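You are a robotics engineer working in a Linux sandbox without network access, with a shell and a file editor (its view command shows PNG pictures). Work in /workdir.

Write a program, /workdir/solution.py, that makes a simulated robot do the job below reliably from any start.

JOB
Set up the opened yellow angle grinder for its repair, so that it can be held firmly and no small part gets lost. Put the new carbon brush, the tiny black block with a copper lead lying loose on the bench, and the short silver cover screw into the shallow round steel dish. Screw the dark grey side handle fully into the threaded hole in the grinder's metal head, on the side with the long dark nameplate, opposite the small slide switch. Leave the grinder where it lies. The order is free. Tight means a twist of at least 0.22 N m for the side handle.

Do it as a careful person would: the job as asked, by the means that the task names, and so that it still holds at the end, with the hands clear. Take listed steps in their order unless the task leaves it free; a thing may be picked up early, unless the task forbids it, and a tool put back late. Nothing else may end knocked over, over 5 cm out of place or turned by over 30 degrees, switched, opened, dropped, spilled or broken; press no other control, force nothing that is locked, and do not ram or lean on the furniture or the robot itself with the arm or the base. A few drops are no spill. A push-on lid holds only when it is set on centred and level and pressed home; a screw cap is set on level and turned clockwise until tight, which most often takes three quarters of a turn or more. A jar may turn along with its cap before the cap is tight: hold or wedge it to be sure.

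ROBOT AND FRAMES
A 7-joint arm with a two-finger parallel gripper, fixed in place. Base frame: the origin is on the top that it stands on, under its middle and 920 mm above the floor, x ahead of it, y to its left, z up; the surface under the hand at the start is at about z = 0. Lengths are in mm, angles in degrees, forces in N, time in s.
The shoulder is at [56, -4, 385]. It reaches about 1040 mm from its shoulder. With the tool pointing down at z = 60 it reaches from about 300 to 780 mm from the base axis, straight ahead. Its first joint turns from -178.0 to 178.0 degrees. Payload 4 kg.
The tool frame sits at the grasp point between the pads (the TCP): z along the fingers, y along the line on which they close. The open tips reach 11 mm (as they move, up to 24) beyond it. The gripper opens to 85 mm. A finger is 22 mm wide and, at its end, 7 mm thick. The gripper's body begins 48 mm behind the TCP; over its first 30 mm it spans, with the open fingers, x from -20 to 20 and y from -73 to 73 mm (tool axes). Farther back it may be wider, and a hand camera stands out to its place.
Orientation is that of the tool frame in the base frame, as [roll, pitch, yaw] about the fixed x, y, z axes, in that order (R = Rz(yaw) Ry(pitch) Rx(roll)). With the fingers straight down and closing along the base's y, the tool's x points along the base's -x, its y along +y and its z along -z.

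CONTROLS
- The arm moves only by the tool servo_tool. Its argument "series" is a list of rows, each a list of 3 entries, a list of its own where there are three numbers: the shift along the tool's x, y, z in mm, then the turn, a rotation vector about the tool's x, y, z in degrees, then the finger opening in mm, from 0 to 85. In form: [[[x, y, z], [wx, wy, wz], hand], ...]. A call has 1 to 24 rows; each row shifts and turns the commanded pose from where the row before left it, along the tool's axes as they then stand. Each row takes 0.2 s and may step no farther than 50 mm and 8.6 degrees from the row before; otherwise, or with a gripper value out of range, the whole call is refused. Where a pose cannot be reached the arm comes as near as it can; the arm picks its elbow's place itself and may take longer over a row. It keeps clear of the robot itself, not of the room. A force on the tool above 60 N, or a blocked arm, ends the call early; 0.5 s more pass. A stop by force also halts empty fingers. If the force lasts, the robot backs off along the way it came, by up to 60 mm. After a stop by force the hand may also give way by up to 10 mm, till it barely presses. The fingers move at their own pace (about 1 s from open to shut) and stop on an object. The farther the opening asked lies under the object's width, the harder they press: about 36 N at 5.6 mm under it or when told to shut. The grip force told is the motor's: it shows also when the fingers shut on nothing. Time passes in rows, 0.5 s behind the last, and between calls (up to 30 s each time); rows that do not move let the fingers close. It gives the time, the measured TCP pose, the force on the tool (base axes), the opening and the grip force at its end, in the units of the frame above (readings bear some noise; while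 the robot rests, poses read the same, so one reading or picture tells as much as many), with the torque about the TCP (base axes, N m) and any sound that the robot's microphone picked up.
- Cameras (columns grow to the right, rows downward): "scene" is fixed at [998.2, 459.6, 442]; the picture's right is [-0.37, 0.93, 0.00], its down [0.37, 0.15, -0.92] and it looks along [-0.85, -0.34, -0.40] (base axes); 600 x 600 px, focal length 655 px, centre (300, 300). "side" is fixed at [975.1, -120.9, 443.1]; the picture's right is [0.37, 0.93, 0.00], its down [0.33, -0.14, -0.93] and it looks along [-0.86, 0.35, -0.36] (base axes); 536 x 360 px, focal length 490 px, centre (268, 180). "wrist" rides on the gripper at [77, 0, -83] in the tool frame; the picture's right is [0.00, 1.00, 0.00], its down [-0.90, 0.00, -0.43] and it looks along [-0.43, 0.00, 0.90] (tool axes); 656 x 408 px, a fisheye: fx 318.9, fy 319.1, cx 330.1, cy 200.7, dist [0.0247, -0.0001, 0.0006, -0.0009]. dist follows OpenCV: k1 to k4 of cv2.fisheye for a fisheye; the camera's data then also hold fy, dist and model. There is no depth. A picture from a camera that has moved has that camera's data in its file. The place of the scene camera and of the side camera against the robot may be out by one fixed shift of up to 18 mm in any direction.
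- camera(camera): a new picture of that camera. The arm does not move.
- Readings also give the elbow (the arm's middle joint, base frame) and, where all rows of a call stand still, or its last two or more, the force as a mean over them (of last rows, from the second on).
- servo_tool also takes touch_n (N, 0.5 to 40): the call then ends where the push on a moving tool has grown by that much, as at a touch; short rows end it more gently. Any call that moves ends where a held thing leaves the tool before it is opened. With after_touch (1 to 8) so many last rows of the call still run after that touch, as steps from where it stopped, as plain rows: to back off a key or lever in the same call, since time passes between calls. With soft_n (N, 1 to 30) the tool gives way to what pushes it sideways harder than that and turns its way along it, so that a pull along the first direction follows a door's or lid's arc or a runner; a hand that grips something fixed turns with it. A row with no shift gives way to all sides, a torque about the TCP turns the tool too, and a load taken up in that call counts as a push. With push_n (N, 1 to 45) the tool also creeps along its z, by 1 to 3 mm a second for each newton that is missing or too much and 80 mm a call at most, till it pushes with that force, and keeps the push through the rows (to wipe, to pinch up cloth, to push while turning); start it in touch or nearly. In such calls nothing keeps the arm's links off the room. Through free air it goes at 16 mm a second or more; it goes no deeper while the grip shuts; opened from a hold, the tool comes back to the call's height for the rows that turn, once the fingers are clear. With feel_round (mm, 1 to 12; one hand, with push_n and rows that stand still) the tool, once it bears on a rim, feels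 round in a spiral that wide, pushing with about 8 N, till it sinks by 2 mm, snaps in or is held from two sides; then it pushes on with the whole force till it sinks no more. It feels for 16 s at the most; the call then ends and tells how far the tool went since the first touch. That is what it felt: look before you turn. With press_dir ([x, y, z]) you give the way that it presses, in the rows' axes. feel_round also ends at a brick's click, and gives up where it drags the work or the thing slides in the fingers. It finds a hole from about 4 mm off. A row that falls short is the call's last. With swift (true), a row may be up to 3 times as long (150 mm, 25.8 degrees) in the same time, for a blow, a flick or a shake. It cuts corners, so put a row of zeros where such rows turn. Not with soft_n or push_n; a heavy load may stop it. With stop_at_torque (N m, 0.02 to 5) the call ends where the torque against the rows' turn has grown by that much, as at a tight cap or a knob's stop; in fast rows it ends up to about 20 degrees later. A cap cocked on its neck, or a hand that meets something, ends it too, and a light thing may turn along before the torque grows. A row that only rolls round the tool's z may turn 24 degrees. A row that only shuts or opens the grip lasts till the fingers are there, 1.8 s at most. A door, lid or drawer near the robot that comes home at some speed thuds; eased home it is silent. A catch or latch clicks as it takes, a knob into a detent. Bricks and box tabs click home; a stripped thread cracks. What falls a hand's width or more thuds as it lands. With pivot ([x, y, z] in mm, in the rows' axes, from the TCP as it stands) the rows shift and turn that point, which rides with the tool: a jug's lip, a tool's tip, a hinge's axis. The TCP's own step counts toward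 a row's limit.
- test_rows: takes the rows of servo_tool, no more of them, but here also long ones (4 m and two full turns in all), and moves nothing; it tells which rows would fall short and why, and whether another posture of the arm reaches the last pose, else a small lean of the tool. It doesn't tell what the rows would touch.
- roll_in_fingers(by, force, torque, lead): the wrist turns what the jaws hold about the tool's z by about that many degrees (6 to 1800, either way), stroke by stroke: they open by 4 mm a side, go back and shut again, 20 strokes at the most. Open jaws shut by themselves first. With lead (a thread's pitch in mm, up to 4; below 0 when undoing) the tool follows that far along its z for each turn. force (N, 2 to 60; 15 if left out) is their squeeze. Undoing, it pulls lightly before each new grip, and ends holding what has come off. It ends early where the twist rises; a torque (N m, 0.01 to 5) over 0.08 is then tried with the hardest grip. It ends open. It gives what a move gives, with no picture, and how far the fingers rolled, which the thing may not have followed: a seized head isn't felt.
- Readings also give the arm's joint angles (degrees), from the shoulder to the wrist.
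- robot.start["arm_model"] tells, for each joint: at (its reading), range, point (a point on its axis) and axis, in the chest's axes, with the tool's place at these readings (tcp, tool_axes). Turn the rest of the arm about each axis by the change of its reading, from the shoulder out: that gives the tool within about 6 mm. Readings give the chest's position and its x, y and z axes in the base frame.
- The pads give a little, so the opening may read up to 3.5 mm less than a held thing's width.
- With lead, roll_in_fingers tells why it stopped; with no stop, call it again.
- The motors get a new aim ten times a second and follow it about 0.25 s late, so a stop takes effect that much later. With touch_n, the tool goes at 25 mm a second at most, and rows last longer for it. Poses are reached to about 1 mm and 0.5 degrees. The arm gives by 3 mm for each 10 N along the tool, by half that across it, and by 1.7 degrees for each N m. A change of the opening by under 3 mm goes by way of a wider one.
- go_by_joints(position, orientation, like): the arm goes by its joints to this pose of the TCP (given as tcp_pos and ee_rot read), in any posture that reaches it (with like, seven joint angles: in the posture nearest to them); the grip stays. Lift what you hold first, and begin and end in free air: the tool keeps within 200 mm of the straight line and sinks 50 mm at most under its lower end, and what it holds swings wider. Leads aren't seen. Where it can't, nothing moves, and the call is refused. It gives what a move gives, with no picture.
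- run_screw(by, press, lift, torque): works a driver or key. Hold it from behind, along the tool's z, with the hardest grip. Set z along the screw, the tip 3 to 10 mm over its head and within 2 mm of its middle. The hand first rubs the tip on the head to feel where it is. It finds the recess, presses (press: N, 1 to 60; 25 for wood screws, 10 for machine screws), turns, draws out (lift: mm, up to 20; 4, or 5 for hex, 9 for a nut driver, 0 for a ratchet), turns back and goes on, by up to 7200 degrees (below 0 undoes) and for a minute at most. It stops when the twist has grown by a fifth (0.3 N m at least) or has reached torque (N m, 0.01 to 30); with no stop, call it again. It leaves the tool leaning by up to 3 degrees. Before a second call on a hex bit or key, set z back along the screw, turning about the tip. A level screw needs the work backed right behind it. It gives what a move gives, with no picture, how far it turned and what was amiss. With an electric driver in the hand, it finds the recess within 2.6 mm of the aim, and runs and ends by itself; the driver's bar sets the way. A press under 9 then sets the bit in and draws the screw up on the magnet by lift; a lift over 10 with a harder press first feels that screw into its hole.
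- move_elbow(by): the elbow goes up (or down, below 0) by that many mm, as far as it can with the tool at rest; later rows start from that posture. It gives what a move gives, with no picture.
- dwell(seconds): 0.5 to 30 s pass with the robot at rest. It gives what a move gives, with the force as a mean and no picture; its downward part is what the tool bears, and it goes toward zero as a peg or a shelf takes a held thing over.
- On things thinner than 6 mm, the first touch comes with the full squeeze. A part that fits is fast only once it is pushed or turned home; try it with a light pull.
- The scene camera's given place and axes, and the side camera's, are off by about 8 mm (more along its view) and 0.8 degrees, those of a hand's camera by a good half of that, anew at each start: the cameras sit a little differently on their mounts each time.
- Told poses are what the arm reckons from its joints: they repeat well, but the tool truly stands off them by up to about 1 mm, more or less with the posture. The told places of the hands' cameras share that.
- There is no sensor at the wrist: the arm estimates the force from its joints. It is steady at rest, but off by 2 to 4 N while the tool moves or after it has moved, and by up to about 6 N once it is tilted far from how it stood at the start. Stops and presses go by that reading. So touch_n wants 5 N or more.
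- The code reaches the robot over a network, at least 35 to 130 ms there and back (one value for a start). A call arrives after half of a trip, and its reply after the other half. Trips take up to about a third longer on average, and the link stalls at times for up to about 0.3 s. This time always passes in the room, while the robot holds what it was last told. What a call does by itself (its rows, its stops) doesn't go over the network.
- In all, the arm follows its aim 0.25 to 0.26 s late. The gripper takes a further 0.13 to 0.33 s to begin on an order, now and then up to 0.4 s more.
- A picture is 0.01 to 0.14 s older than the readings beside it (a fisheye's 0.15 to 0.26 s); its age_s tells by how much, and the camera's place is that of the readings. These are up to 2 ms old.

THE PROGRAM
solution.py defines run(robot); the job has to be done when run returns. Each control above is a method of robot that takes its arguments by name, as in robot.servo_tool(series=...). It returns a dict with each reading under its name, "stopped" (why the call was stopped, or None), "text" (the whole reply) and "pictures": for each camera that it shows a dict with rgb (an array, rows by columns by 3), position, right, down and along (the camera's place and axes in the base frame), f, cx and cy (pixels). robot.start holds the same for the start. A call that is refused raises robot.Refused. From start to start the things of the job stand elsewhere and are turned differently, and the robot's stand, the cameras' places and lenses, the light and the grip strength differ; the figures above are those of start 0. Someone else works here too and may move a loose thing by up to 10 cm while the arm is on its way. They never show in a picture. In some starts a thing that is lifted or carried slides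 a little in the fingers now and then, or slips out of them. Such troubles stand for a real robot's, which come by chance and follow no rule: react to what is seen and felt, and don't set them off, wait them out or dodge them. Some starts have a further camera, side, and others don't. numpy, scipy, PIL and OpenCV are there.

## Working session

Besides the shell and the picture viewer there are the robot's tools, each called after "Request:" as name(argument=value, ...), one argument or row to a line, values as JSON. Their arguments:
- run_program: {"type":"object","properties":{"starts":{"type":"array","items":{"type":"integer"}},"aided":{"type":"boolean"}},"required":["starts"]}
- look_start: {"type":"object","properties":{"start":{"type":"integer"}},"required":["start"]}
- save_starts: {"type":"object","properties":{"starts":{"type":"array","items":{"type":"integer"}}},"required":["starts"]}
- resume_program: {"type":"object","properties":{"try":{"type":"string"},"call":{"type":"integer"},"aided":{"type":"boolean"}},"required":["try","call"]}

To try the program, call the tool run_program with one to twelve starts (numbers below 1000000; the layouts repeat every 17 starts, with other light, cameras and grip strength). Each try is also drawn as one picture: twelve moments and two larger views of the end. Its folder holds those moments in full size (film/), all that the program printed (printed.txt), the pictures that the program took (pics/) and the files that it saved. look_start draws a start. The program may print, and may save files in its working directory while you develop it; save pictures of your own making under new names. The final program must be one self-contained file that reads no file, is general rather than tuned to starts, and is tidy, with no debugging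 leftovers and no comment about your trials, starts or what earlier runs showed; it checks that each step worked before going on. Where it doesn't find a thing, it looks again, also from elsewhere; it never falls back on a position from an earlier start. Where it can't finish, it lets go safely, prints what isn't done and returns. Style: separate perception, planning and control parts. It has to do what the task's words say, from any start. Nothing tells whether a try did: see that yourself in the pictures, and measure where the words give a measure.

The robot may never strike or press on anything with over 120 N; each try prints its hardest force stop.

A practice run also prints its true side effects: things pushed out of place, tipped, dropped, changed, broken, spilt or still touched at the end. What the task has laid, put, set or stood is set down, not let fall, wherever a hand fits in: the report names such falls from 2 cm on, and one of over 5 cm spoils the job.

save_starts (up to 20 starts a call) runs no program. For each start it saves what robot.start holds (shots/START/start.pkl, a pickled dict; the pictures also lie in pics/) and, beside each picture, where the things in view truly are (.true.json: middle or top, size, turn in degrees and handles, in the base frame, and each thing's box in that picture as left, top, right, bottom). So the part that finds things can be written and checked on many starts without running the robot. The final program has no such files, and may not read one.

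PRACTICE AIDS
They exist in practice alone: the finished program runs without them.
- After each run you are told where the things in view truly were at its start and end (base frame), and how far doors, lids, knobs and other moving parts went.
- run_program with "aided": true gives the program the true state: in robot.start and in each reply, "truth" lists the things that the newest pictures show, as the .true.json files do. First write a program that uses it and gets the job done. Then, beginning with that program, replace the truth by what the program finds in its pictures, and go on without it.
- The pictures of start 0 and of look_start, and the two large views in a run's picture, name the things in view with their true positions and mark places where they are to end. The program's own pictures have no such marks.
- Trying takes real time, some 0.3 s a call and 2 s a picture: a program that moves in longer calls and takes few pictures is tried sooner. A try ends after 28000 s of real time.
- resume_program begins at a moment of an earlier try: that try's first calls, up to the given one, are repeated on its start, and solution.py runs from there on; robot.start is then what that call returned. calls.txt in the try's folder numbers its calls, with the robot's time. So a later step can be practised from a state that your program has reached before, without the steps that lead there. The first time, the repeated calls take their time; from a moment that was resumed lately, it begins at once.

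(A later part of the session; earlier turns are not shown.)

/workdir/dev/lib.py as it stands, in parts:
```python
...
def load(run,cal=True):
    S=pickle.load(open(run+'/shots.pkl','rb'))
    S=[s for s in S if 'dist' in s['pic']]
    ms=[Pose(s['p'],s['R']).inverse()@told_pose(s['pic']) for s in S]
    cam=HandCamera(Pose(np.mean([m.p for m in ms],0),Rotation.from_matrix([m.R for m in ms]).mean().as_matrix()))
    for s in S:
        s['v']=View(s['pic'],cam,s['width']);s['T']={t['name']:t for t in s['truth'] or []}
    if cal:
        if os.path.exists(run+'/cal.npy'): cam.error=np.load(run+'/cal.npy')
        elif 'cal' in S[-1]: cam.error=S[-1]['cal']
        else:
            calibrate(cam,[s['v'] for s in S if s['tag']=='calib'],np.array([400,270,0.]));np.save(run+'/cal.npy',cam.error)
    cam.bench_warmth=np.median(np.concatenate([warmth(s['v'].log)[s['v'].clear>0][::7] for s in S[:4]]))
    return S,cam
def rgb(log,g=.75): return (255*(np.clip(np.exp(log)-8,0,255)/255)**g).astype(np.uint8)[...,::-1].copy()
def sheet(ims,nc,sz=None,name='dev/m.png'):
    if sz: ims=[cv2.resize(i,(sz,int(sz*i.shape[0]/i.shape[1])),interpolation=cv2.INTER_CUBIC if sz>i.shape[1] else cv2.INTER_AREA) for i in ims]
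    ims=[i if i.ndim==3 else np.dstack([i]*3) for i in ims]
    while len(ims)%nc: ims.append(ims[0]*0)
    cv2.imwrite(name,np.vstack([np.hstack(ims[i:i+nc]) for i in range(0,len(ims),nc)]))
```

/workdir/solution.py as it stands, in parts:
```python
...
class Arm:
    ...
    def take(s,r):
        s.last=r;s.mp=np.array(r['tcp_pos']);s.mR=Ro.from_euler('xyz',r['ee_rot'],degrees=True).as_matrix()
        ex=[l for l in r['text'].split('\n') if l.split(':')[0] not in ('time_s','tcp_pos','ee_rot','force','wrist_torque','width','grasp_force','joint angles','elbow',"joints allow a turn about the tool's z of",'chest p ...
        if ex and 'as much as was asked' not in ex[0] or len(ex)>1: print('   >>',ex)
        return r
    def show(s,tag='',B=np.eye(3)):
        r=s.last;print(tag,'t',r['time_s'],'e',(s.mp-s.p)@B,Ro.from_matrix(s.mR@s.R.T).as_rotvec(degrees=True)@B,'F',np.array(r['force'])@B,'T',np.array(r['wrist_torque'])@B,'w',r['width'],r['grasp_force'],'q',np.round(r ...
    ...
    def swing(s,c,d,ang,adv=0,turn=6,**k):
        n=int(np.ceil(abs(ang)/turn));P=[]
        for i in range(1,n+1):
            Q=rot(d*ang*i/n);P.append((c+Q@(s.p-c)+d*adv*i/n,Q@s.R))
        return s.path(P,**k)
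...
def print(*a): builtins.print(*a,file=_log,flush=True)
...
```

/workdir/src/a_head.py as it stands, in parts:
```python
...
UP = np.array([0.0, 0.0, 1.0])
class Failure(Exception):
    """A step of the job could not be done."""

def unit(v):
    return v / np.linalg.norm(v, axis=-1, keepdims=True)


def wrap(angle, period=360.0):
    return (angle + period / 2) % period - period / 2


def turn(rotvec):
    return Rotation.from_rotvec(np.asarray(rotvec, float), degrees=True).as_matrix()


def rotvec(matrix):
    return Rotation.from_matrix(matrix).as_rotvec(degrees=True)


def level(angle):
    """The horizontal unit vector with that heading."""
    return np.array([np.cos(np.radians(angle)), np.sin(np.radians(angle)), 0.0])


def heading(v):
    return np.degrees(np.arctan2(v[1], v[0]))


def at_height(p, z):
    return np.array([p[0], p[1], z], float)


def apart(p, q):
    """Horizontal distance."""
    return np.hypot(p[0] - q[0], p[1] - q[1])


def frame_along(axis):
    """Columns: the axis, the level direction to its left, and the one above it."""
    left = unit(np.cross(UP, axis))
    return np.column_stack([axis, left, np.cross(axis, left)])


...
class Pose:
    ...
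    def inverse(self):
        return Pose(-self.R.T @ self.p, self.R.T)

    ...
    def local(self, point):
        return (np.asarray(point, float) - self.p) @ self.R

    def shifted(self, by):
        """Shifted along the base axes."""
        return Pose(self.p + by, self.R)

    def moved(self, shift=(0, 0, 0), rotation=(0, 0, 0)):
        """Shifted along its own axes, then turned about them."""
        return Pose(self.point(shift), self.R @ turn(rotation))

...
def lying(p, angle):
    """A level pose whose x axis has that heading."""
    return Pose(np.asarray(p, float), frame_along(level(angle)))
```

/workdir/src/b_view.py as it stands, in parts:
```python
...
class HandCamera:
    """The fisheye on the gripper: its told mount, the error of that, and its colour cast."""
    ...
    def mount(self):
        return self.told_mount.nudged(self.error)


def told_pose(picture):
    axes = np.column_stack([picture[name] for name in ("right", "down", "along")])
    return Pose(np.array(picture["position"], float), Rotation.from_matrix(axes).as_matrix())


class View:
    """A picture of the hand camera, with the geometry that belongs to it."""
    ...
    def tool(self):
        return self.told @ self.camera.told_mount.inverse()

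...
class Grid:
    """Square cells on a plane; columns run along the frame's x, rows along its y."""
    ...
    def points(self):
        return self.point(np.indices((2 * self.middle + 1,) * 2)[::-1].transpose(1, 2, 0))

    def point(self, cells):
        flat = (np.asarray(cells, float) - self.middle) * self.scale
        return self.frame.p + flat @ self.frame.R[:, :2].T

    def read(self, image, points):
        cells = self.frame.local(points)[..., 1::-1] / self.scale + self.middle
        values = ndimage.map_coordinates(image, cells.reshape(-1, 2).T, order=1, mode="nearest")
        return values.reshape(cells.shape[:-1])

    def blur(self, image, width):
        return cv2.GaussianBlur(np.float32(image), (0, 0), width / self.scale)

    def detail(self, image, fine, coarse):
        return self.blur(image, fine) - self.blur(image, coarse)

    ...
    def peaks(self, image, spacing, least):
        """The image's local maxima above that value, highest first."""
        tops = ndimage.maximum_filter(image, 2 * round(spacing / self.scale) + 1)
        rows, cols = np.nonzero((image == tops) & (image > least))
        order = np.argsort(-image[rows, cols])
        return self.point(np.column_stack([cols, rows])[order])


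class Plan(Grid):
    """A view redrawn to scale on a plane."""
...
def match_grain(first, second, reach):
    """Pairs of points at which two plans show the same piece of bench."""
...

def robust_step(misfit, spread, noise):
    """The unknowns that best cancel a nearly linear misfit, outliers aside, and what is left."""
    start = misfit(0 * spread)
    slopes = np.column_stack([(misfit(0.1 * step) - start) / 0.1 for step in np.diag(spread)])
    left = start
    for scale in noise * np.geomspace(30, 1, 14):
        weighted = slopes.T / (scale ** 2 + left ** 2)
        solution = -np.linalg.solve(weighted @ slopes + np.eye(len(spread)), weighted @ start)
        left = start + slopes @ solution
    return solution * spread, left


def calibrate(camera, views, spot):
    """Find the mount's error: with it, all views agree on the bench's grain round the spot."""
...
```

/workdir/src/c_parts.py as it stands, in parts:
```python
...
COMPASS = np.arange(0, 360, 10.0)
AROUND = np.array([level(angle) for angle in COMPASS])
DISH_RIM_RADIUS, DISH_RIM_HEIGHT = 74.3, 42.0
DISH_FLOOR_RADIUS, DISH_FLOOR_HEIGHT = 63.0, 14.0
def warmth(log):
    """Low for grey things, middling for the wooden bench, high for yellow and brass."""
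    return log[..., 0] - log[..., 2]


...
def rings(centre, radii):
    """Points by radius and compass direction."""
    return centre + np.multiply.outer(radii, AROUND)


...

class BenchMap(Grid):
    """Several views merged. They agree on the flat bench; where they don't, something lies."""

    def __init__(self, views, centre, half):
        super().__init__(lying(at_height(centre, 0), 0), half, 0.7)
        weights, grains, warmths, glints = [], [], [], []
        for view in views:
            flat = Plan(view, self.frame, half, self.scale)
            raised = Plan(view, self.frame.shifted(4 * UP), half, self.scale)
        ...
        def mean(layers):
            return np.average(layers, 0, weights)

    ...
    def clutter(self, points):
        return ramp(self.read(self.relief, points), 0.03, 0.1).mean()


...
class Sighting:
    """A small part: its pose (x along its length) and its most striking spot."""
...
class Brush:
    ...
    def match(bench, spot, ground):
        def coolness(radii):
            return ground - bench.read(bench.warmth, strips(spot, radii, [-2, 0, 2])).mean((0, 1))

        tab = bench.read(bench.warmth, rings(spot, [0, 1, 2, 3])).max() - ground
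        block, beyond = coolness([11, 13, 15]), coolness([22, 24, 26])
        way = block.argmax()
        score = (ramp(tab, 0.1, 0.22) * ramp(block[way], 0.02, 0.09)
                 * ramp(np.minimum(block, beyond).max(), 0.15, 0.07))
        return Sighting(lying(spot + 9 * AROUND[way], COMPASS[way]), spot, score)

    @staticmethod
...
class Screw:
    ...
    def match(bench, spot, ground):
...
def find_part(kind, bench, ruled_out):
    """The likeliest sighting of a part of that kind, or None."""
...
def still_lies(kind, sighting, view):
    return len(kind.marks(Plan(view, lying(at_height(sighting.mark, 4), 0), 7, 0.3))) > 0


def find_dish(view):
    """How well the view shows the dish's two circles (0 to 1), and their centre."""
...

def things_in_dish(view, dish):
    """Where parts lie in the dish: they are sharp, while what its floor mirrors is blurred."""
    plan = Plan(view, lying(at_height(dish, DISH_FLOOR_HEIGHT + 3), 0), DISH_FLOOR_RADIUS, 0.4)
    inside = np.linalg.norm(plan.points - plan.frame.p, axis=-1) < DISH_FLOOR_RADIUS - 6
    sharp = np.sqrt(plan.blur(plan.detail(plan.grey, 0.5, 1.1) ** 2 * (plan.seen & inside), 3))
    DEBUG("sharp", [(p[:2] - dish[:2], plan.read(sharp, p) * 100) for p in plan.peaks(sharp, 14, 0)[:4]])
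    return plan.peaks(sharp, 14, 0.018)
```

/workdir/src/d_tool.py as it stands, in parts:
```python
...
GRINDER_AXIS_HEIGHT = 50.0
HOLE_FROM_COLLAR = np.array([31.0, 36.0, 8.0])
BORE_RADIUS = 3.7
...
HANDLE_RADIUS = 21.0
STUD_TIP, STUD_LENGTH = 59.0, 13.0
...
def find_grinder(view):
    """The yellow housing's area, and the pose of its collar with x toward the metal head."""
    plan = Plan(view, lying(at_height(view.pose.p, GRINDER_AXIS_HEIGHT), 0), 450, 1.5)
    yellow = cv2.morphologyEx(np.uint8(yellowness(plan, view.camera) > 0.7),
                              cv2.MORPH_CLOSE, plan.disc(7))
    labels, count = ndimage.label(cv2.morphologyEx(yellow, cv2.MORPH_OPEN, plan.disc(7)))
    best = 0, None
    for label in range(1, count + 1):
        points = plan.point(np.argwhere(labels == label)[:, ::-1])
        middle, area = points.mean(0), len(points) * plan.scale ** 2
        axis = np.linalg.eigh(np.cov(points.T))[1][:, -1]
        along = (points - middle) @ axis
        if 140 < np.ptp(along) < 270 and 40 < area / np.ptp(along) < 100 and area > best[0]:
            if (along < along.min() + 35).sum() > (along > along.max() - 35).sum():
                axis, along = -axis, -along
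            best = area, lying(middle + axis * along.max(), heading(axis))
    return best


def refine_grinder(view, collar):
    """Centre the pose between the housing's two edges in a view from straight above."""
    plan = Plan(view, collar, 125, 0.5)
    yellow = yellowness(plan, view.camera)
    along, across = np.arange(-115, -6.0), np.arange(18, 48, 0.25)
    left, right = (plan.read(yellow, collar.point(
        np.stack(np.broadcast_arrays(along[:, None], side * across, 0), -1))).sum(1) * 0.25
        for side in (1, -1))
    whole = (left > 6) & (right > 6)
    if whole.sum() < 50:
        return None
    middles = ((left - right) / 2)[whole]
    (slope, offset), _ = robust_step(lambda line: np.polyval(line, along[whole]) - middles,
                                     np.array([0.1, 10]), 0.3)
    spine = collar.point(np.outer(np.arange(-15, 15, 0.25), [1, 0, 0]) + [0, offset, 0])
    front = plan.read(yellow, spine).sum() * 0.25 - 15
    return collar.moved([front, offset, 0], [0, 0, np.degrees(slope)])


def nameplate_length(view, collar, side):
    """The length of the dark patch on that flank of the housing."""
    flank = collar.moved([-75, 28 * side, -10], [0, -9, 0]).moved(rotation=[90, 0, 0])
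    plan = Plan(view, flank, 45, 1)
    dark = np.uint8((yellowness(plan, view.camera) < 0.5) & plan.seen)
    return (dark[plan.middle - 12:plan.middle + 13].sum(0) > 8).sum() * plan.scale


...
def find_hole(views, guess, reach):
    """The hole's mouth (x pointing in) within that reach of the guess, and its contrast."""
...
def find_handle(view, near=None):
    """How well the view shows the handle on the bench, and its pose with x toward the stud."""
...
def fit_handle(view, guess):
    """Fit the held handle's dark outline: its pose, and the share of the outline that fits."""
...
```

Request:
run_program(
  starts=[0],
  aided=true,
)

```text
start 0: the program ran to its end; ended at 5 s after 7 calls; force stops 0; side effects: none; picture: runs/011_start0/film.png
truly, at the start (base frame, mm): new carbon brush middle [544.0, 309.0, 3.0], turned 45.0 degrees; steel parts dish middle [159.0, 340.0, 21.0], turned -157.0 degrees; cover screw middle [513.0, 237.0, 3.0], turned 45.0 degrees; side handle thread middle [475.0, -21.0, 58.0], turned 45.0 degrees; spindle lock button middle [476.0, 9.0, 82.0], slid to -0.0 (shut 0.0, open 4.0); angle grinder middle [521.0, 70.0, 39.0], turned 135.0 degrees; grinder switch middle [505.0, 102.0, 43.0], slid to -0.0 (shut 0.0, open 12.0); guard clamp lever middle [439.0, -44.0, 35.0], turned to -0.0 degrees (shut 0.0, open 70.0); disc guard middle [454.0, 15.0, 20.0], turned to -0.0 degrees (shut -40.0, open 40.0); upper brush spring middle [571.0, 123.0, 53.0], turned to 0.0 degrees (shut 0.0, open 80.0); worn grinding disc middle [440.0, -13.0, 18.0], turned 45.0 degrees; worn carbon brush middle [577.0, 126.0, 45.0], turned 45.0 degrees; side handle middle [340.0, 98.0, 21.0], turned 45.0 degrees; tape lock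 slider middle [294.0, -60.0, 18.0], slid to 0.0 (shut 0.0, open 6.0); solder spool middle [353.0, -129.0, 18.0], turned 45.0 degrees; tape measure middle [271.0, -33.0, 17.0], turned 48.0 degrees
truly, at the end (base frame, mm): new carbon brush middle [544.0, 309.0, 3.0], turned 45.0 degrees; steel parts dish middle [159.0, 340.0, 21.0], turned -157.0 degrees; cover screw middle [513.0, 237.0, 3.0], turned 45.0 degrees; side handle thread middle [475.0, -21.0, 58.0], turned 45.0 degrees; spindle lock button middle [476.0, 9.0, 82.0], slid to -0.0 (shut 0.0, open 4.0); angle grinder middle [521.0, 70.0, 39.0], turned 135.0 degrees; grinder switch middle [505.0, 102.0, 43.0], slid to -0.0 (shut 0.0, open 12.0); guard clamp lever middle [439.0, -44.0, 35.0], turned to -0.0 degrees (shut 0.0, open 70.0); disc guard middle [454.0, 15.0, 20.0], turned to -0.0 degrees (shut -40.0, open 40.0); upper brush spring middle [571.0, 123.0, 53.0], turned to 0.0 degrees (shut 0.0, open 80.0); worn grinding disc middle [440.0, -13.0, 18.0], turned 45.0 degrees; worn carbon brush middle [577.0, 126.0, 45.0], turned 45.0 degrees; side handle middle [340.0, 98.0, 21.0], turned 45.0 degrees; tape lock slider middle [294.0, -60.0, 18.0], slid to 0.0 (shut 0.0, open 6.0); solder spool middle [353.0, -129.0, 18.0], turned 45.0 degrees; tape measure middle [271.0, -33.0, 17.0], turned 48.0 degrees
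truly, parts that move: spindle lock button slides from 0 (shut) to 4 (open) mm: -0 at the start, -0 to -0 on the way, -0 at the end; grinder switch slides from 0 (shut) to 12 (open) mm: -0 at the start, -0 to -0 on the way, -0 at the end; guard clamp lever turns from 0 (shut) to 70 (open) degrees: -0 at the start, -0 to -0 on the way, -0 at the end; disc guard turns from -40 (shut) to 40 (open) degrees: -0 at the start, -0 to -0 on the way, -0 at the end; upper brush spring turns from 0 (shut) to 80 (open) degrees: 0 at the start, 0 to 0 on the way, 0 at the end; tape lock slider slides from 0 (shut) to 6 (open) mm: 0 at the start, 0 to 0 on the way, 0 at the end
```

```bash
cd /workdir && cut -c1-1100 runs/011_start0/log.txt
```

```text
[[-175.0, 175.0], [-126.0, 126.0], [-175.0, 175.0], [2.0, 145.0], [-175.0, 175.0], [-117.0, 117.0], [-175.0, 175.0]] ['stopped', 'text', 'time_s', 'tcp_pos', 'ee_rot', 'force', 'wrist_torque', 'width', 'grasp_force', 'joint angles', 'elbow', 'chest position', 'chest axes', 'truth', 'pictures', 'arm_model']
{'stopped': None, 'text': 'every row is in reach', 'every row is in reach': '', 'pictures': {}}
{'stopped': None, 'text': 'would fall short: row 2, 3 (row 2: joint 7 at its end (1 is at the shoulder); short by 312.0 mm and 0.0 degrees; another posture of the arm reaches the last pose)', 'would fall short': 'row 2, 3 (row 2: joint 7 at its end (1 is at the shoulder); short by 312.0 mm and 0.0 degrees; another posture of the arm reaches the last pose)', 'pictures': {}}
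{'stopped': None, 'text': 'would fall short: row 3 (row 3: joint 6, 7 at its end (1 is at the shoulder); short by 1.0 mm and 102.0 degrees; another posture of the arm reaches the last pose)', 'would fall short': 'row 3 (row 3: joint 6, 7 at its end (1 is at the shoulder); short by 1.0 mm and 102.0 degrees; another posture of the arm reaches the last pose)', 'pictures': {}}
{'stopped': None, 'text': 'would fall short: row 2 (row 2: joint 4 at its end (1 is at the shoulder); short by 84.0 mm and 0.0 degrees; no clear posture reaches the last pose from here; it does with the tool turned by [-30.0, 0.0, 0.0] degrees about the base axes)', 'would fall short': 'row 2 (row 2: joint 4 at its end (1 is at the shoulder); short by 84.0 mm and 0.0 degrees; no clear posture reaches the last pose from here; it does with the tool turned by [-30.0, 0.0, 0.0] degrees about the base axes)', 'pictures': {}}
{'stopped': None, 'text': "time_s: 1.1\ntcp_pos: [459.4, 23.5, 346.3]\nee_rot: [180.0, 0.0, 179.8]\nforce: [-1.4, -0.3, 0.5]\nwrist_torque: [0.02, -0.15, -0.08]\nwidth: 85.2\ngrasp_force: 0.0\njoint angles: [-43.9, 35.8, -76.2, 97.7, 35.9, 75.7, 140.5]\nelbow: [227.0, -175.1, 729.9]\njoints allow a turn about the tool's z of: [350.0, -60.0]\nchest position: [0.1, 0.0, 384.7]\nchest axes: [[1.0, 0.0, 0.0], [0.0, 1.0, 0.0], [0.0, 0.0, 1.0]]", 'time_s': 1.1, 'tcp_pos': [459.4, 23.5, 346.3], 'ee_rot': [180.0, 0.0, 179.8], 'force': [-1.4, -0.3, 0.5], 'wrist_torque': [0.02, -0.15, -0.08], 'width': 85.2, 'grasp_force': 0.0, 'joint angles': [-43.9, 35.8, -76.2, 97.7, 35.9, 75.7, 140.5], 'elbow': [227.0, -175.1, 729.9], "joints allow a turn about the tool's z of": [350.0, -60.0], 'chest position': [0.1, 0.0, 384.7], 'chest axes': [[1.0, 0.0, 0.0], [0.0, 1.0, 0.0], [0.0, 0.0, 1.0]], 'truth': [{'name':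 'new carbon brush', 'centre': [544.0, 309.0, 3.0], 'size': [14.0, 6.0, 17.0], 'yaw': 45.0, 'tilt': 90, 'foot_top_z': [0.0, 6.0]}, {'name': 'steel parts dish', 'centre': [159.0, 340.0, 21.0], 'siz
{'stopped': None, 'text': 'time_s: 3.5\ntcp_pos: [459.2, 23.6, 346.4]\nee_rot: [180.0, 0.0, 179.8]\nforce: [-1.5, -0.8, -0.2]\nwrist_torque: [0.19, -0.22, -0.08]\nwidth: 85.2\ngrasp_force: 0.1\njoint angles: [-17.8, 18.3, -27.7, 98.5, 9.2, 65.5, 167.3]\nelbow: [181.0, -45.1, 785.0]\nout of reach, approached as far as the arm can: row 1\nchest position: [0.1, 0.0, 384.7]\nchest axes: [[1.0, 0.0, 0.0], [0.0, 1.0, 0.0], [0.0, 0.0, 1.0]]', 'time_s': 3.5, 'tcp_pos': [459.2, 23.6, 346.4], 'ee_rot': [180.0, 0.0, 179.8], 'force': [-1.5, -0.8, -0.2], 'wrist_torque': [0.19, -0.22, -0.08], 'width': 85.2, 'grasp_force': 0.1, 'joint angles': [-17.8, 18.3, -27.7, 98.5, 9.2, 65.5, 167.3], 'elbow': [181.0, -45.1, 785.0], 'out of reach, approached as far as the arm can': 'row 1', 'chest position': [0.1, 0.0, 384.7], 'chest axes': [[1.0, 0.0, 0.0], [0.0, 1.0, 0.0], [0.0, 0.0, 1.0]], 'truth': [{'name': 'new carbon brush', 'centre': [544.0, 309.0, 3.0], 'size': [14.0, 6.0, 17.0], 'yaw': 45.0, 'tilt': 90, 'foot_top_z': [0.0, 6.0]}, {'name': 'steel parts dish', 'centre': [159.0, 340.0, 21.0], 'size': [150
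{'stopped': None, 'text': 'time_s: 4.6\ntcp_pos: [459.3, 23.5, 346.4]\nee_rot: [180.0, 0.0, 179.8]\nforce: [-1.7, -0.8, -0.2]\nmean force: [-1.58, -0.85, -0.16]\nwrist_torque: [0.17, -0.15, -0.1]\nwidth: 85.2\ngrasp_force: 0.1\njoint angles: [-17.9, 18.3, -27.8, 98.5, 9.2, 65.5, 167.3]\nelbow: [181.0, -45.1, 785.0]\nchest position: [0.1, 0.0, 384.7]\nchest axes: [[1.0, 0.0, 0.0], [0.0, 1.0, 0.0], [0.0, 0.0, 1.0]]', 'time_s': 4.6, 'tcp_pos': [459.3, 23.5, 346.4], 'ee_rot': [180.0, 0.0, 179.8], 'force': [-1.7, -0.8, -0.2], 'mean force': [-1.58, -0.85, -0.16], 'wrist_torque': [0.17, -0.15, -0.1], 'width': 85.2, 'grasp_force': 0.1, 'joint angles': [-17.9, 18.3, -27.8, 98.5, 9.2, 65.5, 167.3], 'elbow': [181.0, -45.1, 785.0], 'chest position': [0.1, 0.0, 384.7], 'chest axes': [[1.0, 0.0, 0.0], [0.0, 1.0, 0.0], [0.0, 0.0, 1.0]], 'truth': [{'name': 'new carbon brush', 'centre': [544.0, 309.0, 3.0], 'size': [14.0, 6.0, 17.0], 'yaw': 45.0, 'tilt': 90, 'foot_top_z': [0.0, 6.0]}, {'name': 'steel parts dish', 'centre': [159.0, 340.0, 21.0], 'size': [150.0, 146.0, 42.0], 'yaw': -157.0, 'tilt': 0, 
```

```bash
cd /workdir && for r in 004 005 006 007; do echo $r; grep -v '^   ' runs/${r}_start0/log.txt 2>/dev/null| cut -c1-125 || true; [ -f runs/${r}_start0/log.txt ] || grep -v '^   ' runs/${r}_start0/printed.txt | cut -c1-125; done | sed 's/  */ /g'
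```

```text
004
 t 7.9 e [-0.2 -0.2 0.1] [ 0.09 0.04 -0.1 ] F [ 0.1 -1.2 -0.4] T [ 0.26 -0.02 0. ] w 85.2 0.0 q [ 12 14 -14 106 4 61 
 t 10.5 e [ 0.34 -0.14 -0.4 ] [ 0.14 0. -0.08] F [-0.7 -0.5 0.8] T [ 0.18 -0.01 0.04] w 60.4 0.1 q [ 46 39 19 140 7 
 t 12.3 e [ 0.04 0.36 -0.8 ] [0.07 0.07 0.1 ] F [ 1.8 -0.9 1. ] T [ 0.06 0.25 -0.04] w 60.4 0.0 q [ 44 55 16 139 4 -14
grip t 15.5 e [ 0.22 -0.57 1.1 ] [ 0. -0.2 0.1] F [ 0.21 -0.07 6.7 ] T [0.01 0.1 0.05] w 31.6 34.5 q [ 44 54 16 139 
 t 17.6 e [-0.46 -0.64 -0.2 ] [0.14 0.14 0.1 ] F [-1.3 -0.1 -1.8] T [ 0.03 -0.15 0. ] w 31.6 34.2 q [ 51 21 24 136 8 2
 t 20.5 e [ 0.19 -0.09 -1.3 ] [0.07 0.07 0.22] F [-1.2 -0.4 -2.3] T [-0.07 -0.28 -0.08] w 31.6 33.9 q [-42 44 -39 100 25 3
 t 23.5 e [ 0.49 -0.09 -1.1 ] [0.14 0.14 0.4 ] F [-0.3 -0.2 -0.8] T [ 0. -0.17 0.01] w 31.6 34.7 q [-43 60 -59 80 41 7
front t 26.1 e [-0.75 -0.57 -0.4 ] [ 0.1 -0.1 0.22] F [0.71 1.13 0.3 ] T [-0.29 0.13 -0.15] w 31.6 34.5 q [-41 70 -52 8
tilted t 29.5 e [ 0.17 0.07 -0.22] [ 0.04 -0.04 0.26] F [-0.57 0.99 -1.8 ] T [-0.23 -0.18 -0.18] w 31.6 34.8 q [-75 91 -6
72 t 31.9 e [-0.2 -0.78 -0.82] [ 0.04 -0.04 0.26] F [ 0. 0.57 -1.5 ] T [-0.11 -0.02 -0.21] w 31.6 35.5 q [-75 91 -68 10
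71 t 34.0 e [-0.14 -0.71 -0.92] [ 0.04 -0.04 0.26] F [ 0.42 1.56 -1.9 ] T [-0.28 -0.01 -0.24] w 31.6 35.0 q [-75 91 -68 10
70 t 36.0 e [-0. -0.71 -0.82] [ 0.04 -0.04 0.36] F [-0.57 2.69 -1.2 ] T [-0.49 -0.02 -0.28] w 31.6 34.2 q [-75 91 -67 10
69 t 38.0 e [-0.37 -0.07 -1.12] [ 0.04 -0.04 0.26] F [-4.03 2.19 -1.2 ] T [-0.49 -0.08 -0.12] w 31.6 34.5 q [-75 91 -67 10
68 t 40.0 e [-0.8 -0.35 -0.52] [ 0.04 -0.04 0.36] F [-4.31 2.9 -0.8 ] T [-0.37 -0.19 -0.13] w 31.6 34.7 q [-75 91 -67 10
67 t 42.1 e [-1.1 -0.07 -0.22] [ 0.04 -0.04 0.26] F [-5.52 1.98 -0.2 ] T [-0.44 -0.2 -0.07] w 31.6 34.6 q [-75 91 -67 10
66 t 44.1 e [-2.02 0. -0.32] [ 0.04 -0.04 0.26] F [-5.3 1.91 -0.5 ] T [-0.42 -0.17 -0.1 ] w 31.6 34.8 q [-75 91 -67 10
65 t 46.4 e [-2.53 0.21 -0.12] [0.02 0.06 0.16] F [-6.22 1.98 -0.8 ] T [-0.44 -0.13 -0.09] w 31.6 35.2 q [-75 91 -67 103 
005
front t 26.9 e [-0.47 -0.42 -0.8 ] [-0.2 -0.2 -0.14] F [ 2.26 0.28 -1.4 ] T [-0.14 0.37 -0.12] w 31.6 36.0 q [-41 70 -52
71 t 31.3 e [-0.7 -0.21 -1.12] [0.02 0.06 0.36] F [-0. 0.85 -0.9 ] T [-0.13 0.02 -0.23] w 31.6 36.3 q [-75 91 -68 102 
70 t 33.1 e [-0.36 0.42 -1.22] [0.02 0.06 0.36] F [-0.07 0.35 -0.7 ] T [ 0.01 -0.05 -0.15] w 31.6 35.7 q [-75 91 -67 102 
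69 t 35.0 e [-0.16 -0.07 -0.92] [0.02 0.06 0.36] F [-0.71 1.41 -0.6 ] T [-0.27 -0.1 -0.09] w 31.6 35.5 q [-75 90 -67 102 
68 t 36.8 e [-0.8 0.42 -0.92] [0.01 0.16 0.26] F [-3.89 0.92 -0.2 ] T [-0.24 -0.06 -0.15] w 31.6 35.8 q [-75 90 -67 103 
67 t 38.6 e [-1.52 0.28 -0.72] [0.12 0.07 0.27] F [-4.67 1.56 0.5 ] T [-0.22 -0.12 -0.05] w 31.6 35.3 q [-75 90 -67 103 
turn-30 t 41.1 e [-1.07 0.2 -0.87] [0.03 0.18 0.14] F [-3.75 1.06 -2.7 ] T [-0.23 -0.18 0.02] w 31.6 36.2 q [-64 78 -61 
turn-15 t 43.5 e [-0.13 0.48 -1.14] [ 0.02 -0.01 0.16] F [-1.56 -0. -1.9 ] T [-0.12 -0.22 -0.08] w 31.6 36.2 q [-52 71 -
turn0 t 46.2 e [-0.33 0.28 -0.9 ] [-0.29 -0. 0.24] F [-0.99 0.99 -1.9 ] T [-0.28 -0.08 -0.09] w 31.6 35.8 q [-40 69 -51
turn15 t 48.6 e [-0.09 0.09 -0.14] [ 0.17 -0.12 0.09] F [-1.27 0. -0.5 ] T [-0.04 -0.04 -0.16] w 31.6 35.7 q [-28 70 -4
turn30 t 51.0 e [-0.57 0.37 -0.97] [-0.15 -0.01 0.24] F [ 0.64 -1.77 1.2 ] T [0.13 0.16 0.22] w 31.6 35.9 q [-18 75 -40 
turn45 t 53.5 e [-0.05 0.35 -0.52] [0.17 0.03 0.47] F [ 1.06 1.91 -1.2 ] T [-0.04 0.13 0.2 ] w 31.6 36.1 q [ -8 83 -34 
pull t 55.3 e [-0.04 0.28 -1.12] [0.17 0.03 0.27] F [ 1.13 -0.14 -0.2 ] T [-0.21 0.16 0.26] w 31.6 36.0 q [ -8 83 -34 47
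pull t 57.1 e [-0.45 0.64 -1.12] [0.17 0.03 0.27] F [ 1.84 -0.28 -0.7 ] T [-0.04 0.25 0.17] w 31.6 35.9 q [ -8 84 -34 47
pull t 59.0 e [-0.64 0.64 -0.82] [0.17 0.03 0.27] F [ 1.98 0. -1.4 ] T [0.04 0.28 0.18] w 31.6 36.0 q [ -8 84 -34 46 4
006
resume t 44.6 e [ 0.01 0.34 -1.04] [ 0.02 -0.01 0.16] F [-1.7 0. -1.9] T [-0.11 -0.21 -0.08] w 31.6 35.6 q [-52 71 -56 
66 t 46.4 e [-0.22 0.27 -0.44] [ 0.02 -0.01 0.16] F [-1.2 0.07 -1.8 ] T [-0.14 -0.18 -0.13] w 31.6 35.6 q [-52 71 -56 9
65 t 48.2 e [-0.3 0.2 -0.94] [ 0.12 -0.01 0.28] F [-2.05 1.48 -1.3 ] T [-0.13 -0.28 0.02] w 31.6 35.7 q [-52 71 -56 9
64 t 50.1 e [-0.52 0.13 -1.04] [ 0.12 -0.01 0.38] F [-2.12 1.84 -0.8 ] T [-0.13 -0.17 0.05] w 31.6 36.1 q [-52 71 -56 9
back t 53.5 e [-0.59 -0.35 -0.82] [ 0.06 -0.21 0.15] F [-1.27 2.12 -1.9 ] T [-0.42 -0.33 -0.22] w 31.6 35.6 q [-79 95 -69 
turn-31 t 56.1 e [-0.04 0.12 -0.53] [-0.06 0.16 0.15] F [-0.57 0.14 0.2 ] T [ 0.12 -0.05 -0.1 ] w 31.6 35.9 q [-65 78 -
turn-12 t 58.8 e [ 0.23 0.72 -0.6 ] [-0.04 0.03 0.06] F [ 0.85 1.56 -2.7 ] T [-0.34 0.17 -0.15] w 31.6 35.2 q [-50 70 -
turn7 t 61.4 e [0.56 0.5 0.04] [0.14 0.01 0.01] F [-0.85 1.41 -2.4 ] T [-0.09 -0.23 -0.14] w 31.6 35.9 q [-34 68 -48 86 
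turn26 t 64.0 e [ 0.4 0.43 -0.22] [-0.1 -0.02 0.1 ] F [-0.57 0.42 -2.1 ] T [-0.07 -0.07 -0.1 ] w 31.6 36.1 q [-20 73 -4
turn45 t 66.6 e [ 0.74 0.64 -0.52] [0.19 0.13 0.27] F [-0.35 0.35 -0.7 ] T [-0.13 0.04 0.17] w 31.6 35.8 q [ -8 83 -34 
pull t 68.5 e [0.75 0.71 0.18] [0.19 0.13 0.27] F [-0.14 -0.42 -1. ] T [-0.04 0.16 0.11] w 31.6 35.7 q [ -8 83 -33 49 4
pull t 70.3 e [ 1.05 0.49 -0.52] [0.19 0.13 0.27] F [ 0.28 -0.42 -1.7 ] T [0.03 0.2 0.21] w 31.6 36.1 q [ -8 83 -33 48 4
pull t 72.1 e [ 0.86 0.49 -0.12] [0.19 0.13 0.27] F [ 0.28 -0.42 -1.9 ] T [0.03 0.11 0.1 ] w 31.6 35.7 q [ -8 83 -33 48 4
pull t 73.9 e [ 0.94 0.49 -0.12] [0.19 0.13 0.37] F [ 0.21 0.35 -1.3 ] T [ 0.2 -0.03 0. ] w 31.6 35.6 q [ -7 83 -33 48
007
back t 48.1 e [-0.45 0.08 -0.32] [ 0.02 -0.02 0.25] F [-1.13 0.99 -1.2 ] T [-0.24 -0.21 -0.14] w 31.6 35.9 q [-79 95 -69 
63 t 49.9 e [-0.32 -0.21 -0.62] [ 0.02 -0.02 0.25] F [-1.06 1.06 -1.2 ] T [-0.3 -0.08 -0.16] w 31.6 35.7 q [-79 95 -69 10
62 t 51.8 e [-0.18 0.22 -0.82] [ 0.02 -0.02 0.25] F [-0.99 0.85 -1. ] T [-0.21 -0.17 -0.08] w 31.6 35.7 q [-79 95 -69 10
61 t 53.7 e [-0.05 -0.06 -0.62] [ 0.02 -0.02 0.35] F [-0.78 2.05 -1.8 ] T [-0.33 -0.3 -0.15] w 31.6 36.2 q [-79 95 -69 10
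60 t 55.5 e [-0.42 0.01 -0.52] [ 0.02 -0.02 0.15] F [-1.84 1.27 -0.9 ] T [-0.36 -0.26 -0.14] w 31.6 35.9 q [-79 95 -69 10
59 t 57.4 e [-1.13 0.29 -0.22] [-0.01 0.18 -0.05] F [-3.04 0.35 -0.8 ] T [-0.35 -0.13 -0.29] w 31.6 35.6 q [-79 95 -69 10
58 t 59.2 e [-1.92 0.5 -0.02] [-0.04 0.38 -0.15] F [-3.61 1.2 -1.1 ] T [-0.37 -0.02 -0.38] w 31.6 36.0 q [-79 95 -68 10
turn-31 t 61.8 e [-1.71 0.83 -0.33] [-0.07 0.26 -0.05] F [-4.81 2.97 -1.2 ] T [-0.42 -0.38 -0.3 ] w 31.6 35.6 q [-65 78 -
turn-12 t 64.5 e [-1.64 0.44 -0.2 ] [0.04 0.34 0.08] F [-3.82 2.26 -1.4 ] T [-0.33 -0.12 -0.29] w 31.6 35.3 q [-50 69 -54 
turn7 t 67.1 e [-1.5 0.64 -0.26] [-0.05 0.21 0.17] F [-3.39 1.98 0.4 ] T [-0.23 0.04 -0.09] w 31.6 35.6 q [-34 68 -48
turn26 t 69.7 e [-1.64 1.21 -0.12] [0.12 0.26 0.04] F [-1.34 2.05 2.1 ] T [-0.04 0.42 0.09] w 31.6 36.5 q [-20 73 -41 
turn45 t 72.3 e [-1.42 1.2 0.08] [ 0.2 0.23 -0.03] F [-2.55 0.99 -0.1 ] T [-0.04 0.35 0.12] w 31.6 35.7 q [ -8 82 -3
pull t 74.2 e [-0.58 0.99 -0.22] [0.17 0.03 0.07] F [ 0.07 2.33 -1.2 ] T [0.09 0.28 0.15] w 31.6 35.9 q [ -8 83 -33 50 4
pull t 76.0 e [ 0.13 0.92 -0.82] [ 0.13 -0.27 0.27] F [ 3.61 1.48 -1.3 ] T [0.11 0.17 0.29] w 31.6 36.2 q [ -8 83 -33 49
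pull t 77.9 e [ 0.83 0.42 -1.22] [ 0.08 -0.56 0.37] F [ 5.37 1.41 -0.9 ] T [0.04 0.09 0.36] w 31.6 36.2 q [ -8 83 -33 49
```

```bash
cd /workdir && cat runs/008_start0/log.txt runs/008_start0/printed.txt 2>/dev/null | grep -E '^(stroke|tight|open)' | cut -c1-150 | sed 's/  */ /g'
```

```text
stroke 0 [-0.3 -0.12 -0.12 -0.42 -0.25 -0.07 0.09] [ 0.16 0.12 0.1 -0.12 0.34 0.06]
stroke 1 [-0.16 -0.33 -0.35 -0.02 0.11 0.01 0.1 ] [-0.05 -0.18 0.29 -0.02 0.15 0.17]
stroke 2 [-0.49 -0.47 -0.08 -0.16 -0.21 -0.19 -0.3 ] [-0.24 -0.19 0. -0.19 -0.12 -0.36]
stroke 3 [-0.18 -0.2 -0.33 -0.18 -0.23 -0.33 -0.26] [-0.08 -0.28 0. -0.19 -0.11 -0.08]
stroke 4 [-0.37 -0.28 -0.37 -0.35 -0.43 -0.18 -0.19] [-0.14 -0.2 -0.1 -0.3 -0.24 -0.16]
stroke 5 [-0.42 -0.18 -0.4 -0.27 0. -0.1 -0.26] [-0.26 -0. -0.39 -0.22 -0.42 -0.5 ]
stroke 6 [-0.33 -0.37 -0.23 -0.18 -0.3 -0.23 -0.12] [-0.48 -0.49 -0.39 -0.21 -0.42 -0.27]
stroke 7 [-0.12 -0.38 -0.43 -0.35 -0.07 0.14 -0.16] [-0.58 -0.38 -0.49 -0.41 -0.42 -0.35]
stroke 8 [ 0.11 0.17 -0.06 -0.05 -0.05 -0.27 -0.12] [-0.58 -0.29 -0.2 -0.51 -0.54 -0.48]
stroke 9 [-0.18 -0.16 -0.13 0.04 -0.27 -0.16 0. ] [-0.29 -0.58 -0.29 -0.31 -0.64 -0.77]
stroke 10 [-0.41 -0.49 -0.27 -0.4 -0.23 -0.35 -0.69] [-0.6 -0.58 -0.59 -0.9 -1.22 -1.93]
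stroke 11 [-0.48 -1.09] [-1.45]
tight t 248.4 e [-3.34 0.55 5.03] [-1.37 1.12 0.72] F [-0. 5.23 -4.8 ] T [-1.05 0.35 0.22] w 32.0 35.8 q [-62 71 -52 105 37 28 140] 
open t 250.8 e [-3.27 0.48 8.13] [-0.68 0.3 0.22] F [-0.49 2.05 -1.1 ] T [-0.41 -0.06 -0.06] w 48.4 0.0 q [-61 71 -52 104 36 29 139] 
```

```bash
cd /workdir && python3 - <<'E'
s=open('src/c_parts.py').read()
s=s.replace('''        return Sighting(lying(spot + 9 * AROUND[way], COMPASS[way]), spot, score)
''','''        near = Grid(lying(spot + 12 * AROUND[way], 0), 10, 0.7).points.reshape(-1, 3)
        coolest = near[np.argsort(bench.read(bench.warmth, near))[:180]]
        middle = 0.7 * coolest.mean(0) + 0.3 * spot
        return Sighting(lying(middle, heading(long_axis(coolest))), spot, score)
''')
s=s.replace('''class BenchMap''','''def long_axis(points):
    return np.linalg.eigh(np.cov(points.T))[1][:, -1]


class BenchMap''')
i=s.index('def things_in_dish')
s=s[:i]+'''def things_in_dish(views, dish):
    """Where parts lie in the dish: unlike what its floor mirrors, they are sharp in all views."""
    frame, sharpness = lying(at_height(dish, DISH_FLOOR_HEIGHT + 3), 0), []
    for view in views:
        plan = Plan(view, frame, DISH_FLOOR_RADIUS + 5, 0.4)
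        corners = cv2.cornerMinEigenVal(plan.detail(plan.grey, 0.5, 1.1), 21)
        sharpness.append(np.sqrt(plan.blur(corners.clip(0), 2)) * plan.seen)
    inside = np.linalg.norm(plan.points - frame.p, axis=-1) < DISH_FLOOR_RADIUS - 2
    sharp = np.min(sharpness, 0) * inside
    DEBUG("sharp", *[np.append(p[:2] - dish[:2], plan.read(sharp, p) * 100) for p in plan.peaks(sharp, 14, 0)[:4]])
    return plan.peaks(sharp, 14, 0.025)
'''
open('src/c_parts.py','w').write(s)
s=open('src/d_tool.py').read()
s=s.replace("axis = np.linalg.eigh(np.cov(points.T))[1][:, -1]","axis = long_axis(points)").replace("[31.0, 36.0, 8.0]","[35.3, 34.5, 8.0]")
i=s.index('    along, across = np.arange(-115');j=s.index('    whole = ')
s=s[:i]+'''    along, inward = np.arange(-105, -6.0), np.arange(46, 18, -0.25)

    def extent(side):
        lines = np.stack(np.broadcast_arrays(along[:, None], side * inward, 0), -1)
        return np.maximum.accumulate(plan.read(yellow, collar.point(lines)), 1).sum(1) * 0.25

    left, right = extent(1), extent(-1)
'''+s[j:]
s=s.replace('''def nameplate_length''','''def switch_side(view, collar):
    """1 if the blue-grey slide switch stands out on the housing's left, else -1."""
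    def blueness(side):
        return -np.percentile(warmth(Plan(view, collar.moved([-72, 36 * side, 0]), 20, 1).log), 5)

    return max((1, -1), key=blueness)


def nameplate_length''')
s+='''

def advance_seen(before, after, hole):
    """How much nearer to the grinder's head the hand has come between two views."""
    frame = before.told.inverse() @ hole.moved([12, 0, 15])
    first, second = (Plan(view, view.told @ frame, 22, 0.25) for view in (before, after))
    a, b = (plan.detail(plan.grey, 0.3, 3) * plan.seen for plan in (first, second))
    slack = 48
    scores = cv2.matchTemplate(b, a[12:-12, slack:-slack], cv2.TM_CCOEFF_NORMED)
    return (slack - cv2.minMaxLoc(scores)[3][0]) * first.scale
'''
open('src/d_tool.py','w').write(s)
E
cat > src/e_plan.py <<'E'


# ------------------------------------------------------------------ planning

BASE_AXIS = np.array([60.0, 0.0, 0.0])
SHOULDER = np.array([56.0, -4.0, 385.0])
SAFE_HEIGHT = 145.0
TIP_REACH = 24.0
PINCH_OPENING = 32.0
HANDLE_OPENING = 50.0
HAND_BALLS = np.array([(0, y, z, radius) for side in (-1, 1) for y, z, radius in
                       [(20 * side, 8, 13), (40 * side, -30, 20), (50 * side, -63, 22)]]
                      + [(77, y, -88, 25) for y in (-25, 25)], float)


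def azimuth(p):
    return heading(p - BASE_AXIS)


def around_base(bearing, radius, z=0):
    return at_height(BASE_AXIS + radius * level(bearing), z)


def hand(angle, lean=0):
    """Fingers down and the camera toward that heading; lean tips the fingers that way too."""
    return frame_along(level(angle)) @ turn([180, 0, 0]) @ turn([0, lean, 0])


def wrist_twist(pose):
    return wrap(heading(pose.R[:, 1]) + 90 - azimuth(pose.p))


def in_reach(pose):
    wrist = np.linalg.norm(pose.point([0, 0, -310]) - SHOULDER)
    return 260 < wrist < 705 and abs(wrist_twist(pose)) < 170


def shares(length, angle, step):
    """Shares of a move, such that no row is too long or turns too far."""
    return np.linspace(0, 1, 1 + int(np.ceil(max(length / step, angle / 7.5, 1))))[1:]


def line(start, goal, step):
    shift, rotation = goal.p - start.p, rotvec(start.R.T @ goal.R)
    return [start.shifted(shift * t).moved(rotation=rotation * t)
            for t in shares(np.linalg.norm(shift), np.linalg.norm(rotation), step)]


def arc(start, goal, step):
    """A path round the arm's base on which the wrist stays within its range."""
    a, b = (np.array([azimuth(pose.p), apart(pose.p, BASE_AXIS), pose.p[2]])
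            for pose in (start, goal))
    spin = b[0] + wrist_twist(goal) - a[0] - wrist_twist(start)
    tilt = rotvec((turn(spin * UP) @ start.R).T @ goal.R)
    length = np.linalg.norm((b - a) * [np.radians(max(a[1], b[1])), 1, 1])
    return [Pose(around_base(*(a + (b - a) * t)), turn(spin * t * UP) @ start.R @ turn(tilt * t))
            for t in shares(length, abs(spin) + np.linalg.norm(tilt), step)]


def hop(start, goal, height, step):
    """Up to that height at least, across, and down to the goal."""
    up, over = (Pose(at_height(pose.p, max(pose.p[2], height)), pose.R) for pose in (start, goal))
    return line(start, up, step) + [up] + arc(up, over, step) + [over] + line(over, goal, step)


def viewpoint(camera, eye, angle, lean):
    R = hand(angle, lean)
    return Pose(eye - R @ camera.mount.p, R)


def looking_down(camera, target, height, angle=None):
    """A pose with the target in the free middle of the picture, from as steeply as possible."""
    angle = azimuth(target) if angle is None else angle
    for slant in (0, 10, -10, 20, -20, 30, 40):
        eye = at_height(target, height) + level(angle) * height * np.tan(np.radians(slant))
        pose = viewpoint(camera, eye, angle, 18 - slant)
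        if in_reach(pose):
            return pose
    raise Failure("a place to look at is out of reach")


def survey_poses(radius):
    return [Pose(around_base(bearing, radius, 310), hand(bearing, 18))
            for bearing in (-60, -20, 20, 60)]


def circling_poses(camera, spot):
    """Poses that show a spot on the bench from all sides and at several slants."""
    poses = []
    for twist, lean, height, back in ((90, 0, 235, 90), (0, 25, 255, 0), (-90, 0, 235, 90),
                                      (-90, 40, 265, -60), (0, -5, 300, 150)):
        angle = azimuth(spot) + twist
        poses.append(viewpoint(camera, at_height(spot, height) + back * level(angle), angle, lean))
    return list(filter(in_reach, poses))


def hole_viewpoints(camera, hole, out, up, lean, sideways):
    return [viewpoint(camera, hole.point([-out, y, up]), heading(hole.axis), lean)
            for y in sideways]


class Obstacles:
    """The tall things of the job, as balls."""

    def __init__(self, collar, dish, handle):
        balls = [(*p, 5) for p in rings(at_height(dish, DISH_RIM_HEIGHT - 5), DISH_RIM_RADIUS - 3)]
        if collar is not None:
            balls += [(*collar.point([x, 0, 0.15 * min(x, 0)]), 45 + 0.11 * min(x, 0))
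                      for x in range(-180, 81, 20)]
        if handle is not None:
            balls += [(*handle.point([x, 0, 0]), HANDLE_RADIUS) for x in range(-45, 46, 15)]
        self.balls = np.array(balls)

    def cover(self, spot, margin=0):
        return (apart(self.balls.T, spot) < self.balls[:, 3] + margin).any()

    def clearance(self, pose):
        gaps = np.linalg.norm(pose.point(HAND_BALLS[:, :3])[:, None] - self.balls[:, :3], axis=-1)
        return (gaps - HAND_BALLS[:, 3:] - self.balls[:, 3]).min()

    def carrying_height(self, start, goal):
        """The goal's height if the hand clears everything on the way there, else a safe one."""
        path = arc(Pose(at_height(start.p, goal.p[2]), start.R), goal, 15)
        return goal.p[2] if min(map(self.clearance, path)) > 12 else SAFE_HEIGHT


def pinch_pose(part, bench, obstacles):
    """The fingertips on the bench on either side of the part, away from its neighbours."""
    prints = list(product((-11, 0, 11), (-23, -18, 18, 23), [0]))

    def cost(pose):
        askew = abs(wrap(heading(pose.axis) - heading(part.axis), 180))
        return (askew / 60 + abs(wrist_twist(pose)) / 300 + 6 * bench.clutter(pose.point(prints))
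                + max(0, 8 - obstacles.clearance(pose)) / 3)

    poses = [Pose(at_height(part.p, TIP_REACH), hand(heading(part.axis) + angle))
             for angle in range(0, 360, 15)]
    poses = [pose for pose in poses if in_reach(pose) and obstacles.clearance(pose) > -6]
    if not poses:
        raise Failure("the fingers can't get at it")
    return min(poses, key=cost)


def over_dish(dish, side):
    """Above the dish's rim, on the outer half of its floor and to one side."""
    R = hand(azimuth(dish))
    for lean in (0, -8, -16):
        tips = dish + R @ [12, 21 * side, -DISH_RIM_HEIGHT - 20]
        pose = Pose(tips, hand(azimuth(dish), lean)).moved([0, 0, -TIP_REACH])
        if in_reach(pose) and in_reach(pose.shifted(-20 * UP)):
            return pose
    raise Failure("the dish is out of reach")


def handle_grip(handle):
    """A grip across the barrel from which the camera looks at the stud."""
    for lean, along in (12, -5), (6, -12), (0, -20), (-8, -26):
        pose = Pose(handle.point([along, 0, 6]), hand(heading(handle.axis), lean))
        if in_reach(pose) and in_reach(pose.shifted(55 * UP)):
            return pose
    raise Failure("the handle is out of reach")


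def stud_at(hole, held, depth, roll=0):
    """The tool's pose with the stud's tip that deep in the hole, rolled clockwise about it."""
    return hole.moved([depth - STUD_TIP, 0, 0], [roll, 0, 0]) @ held.inverse()
E
cat > src/f_arm.py <<'E'


# ------------------------------------------------------------ control: the arm


class Arm:
    """Moves in the base frame. It tracks the commanded pose, from which the rows count."""

    def __init__(self, robot):
        self.robot = robot
        self._read(robot.start)
        self.aim, self.opening = self.pose, 85.0
        self.mounts = [self.pose.inverse() @ told_pose(robot.start["pictures"]["wrist"])]
        self.camera = HandCamera(self.mounts[0])

    def _read(self, reply):
        R = Rotation.from_euler("xyz", reply["ee_rot"], degrees=True).as_matrix()
        self.pose = Pose(np.array(reply["tcp_pos"], float), R)
        self.force = np.array(reply.get("mean force", reply["force"]), float)
        self.torque = np.array(reply["wrist_torque"], float)
        self.width = reply["width"]

    def _rows(self, path):
        """The rows for a path, rounded as the robot rounds them, and where they lead."""
        rows, aim = [], self.aim
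        for pose in path:
            shift, rotation = aim.local(pose.p).round(1), rotvec(aim.R.T @ pose.R).round(1)
            rows.append([shift.tolist(), rotation.tolist(), float(self.opening)])
            aim = aim.moved(shift, rotation)
        return rows, aim

    def can_follow(self, path):
        rows, _ = self._rows(path[::-(len(path) // 24 + 1)][::-1])
        return "fall short" not in self.robot.test_rows(series=rows)["text"]

    def follow(self, path, **guards):
        """Go along the path; True if a guard ended the move. Any other stop is a Failure."""
        for first in range(0, len(path), 24):
            rows, aim = self._rows(path[first:first + 24])
            reply = self.robot.servo_tool(series=rows, **guards)
            self._read(reply)
            short = "out of reach" in reply["text"]
            self.aim = self.pose if short or reply["stopped"] else aim
            if short:
                raise Failure("a pose was out of reach")
            if reply["stopped"] and not guards:
                raise Failure(f"the arm stopped ({reply['stopped']})")
            if reply["stopped"]:
                return True
        return False

    def move(self, goal, step=20, rest=0):
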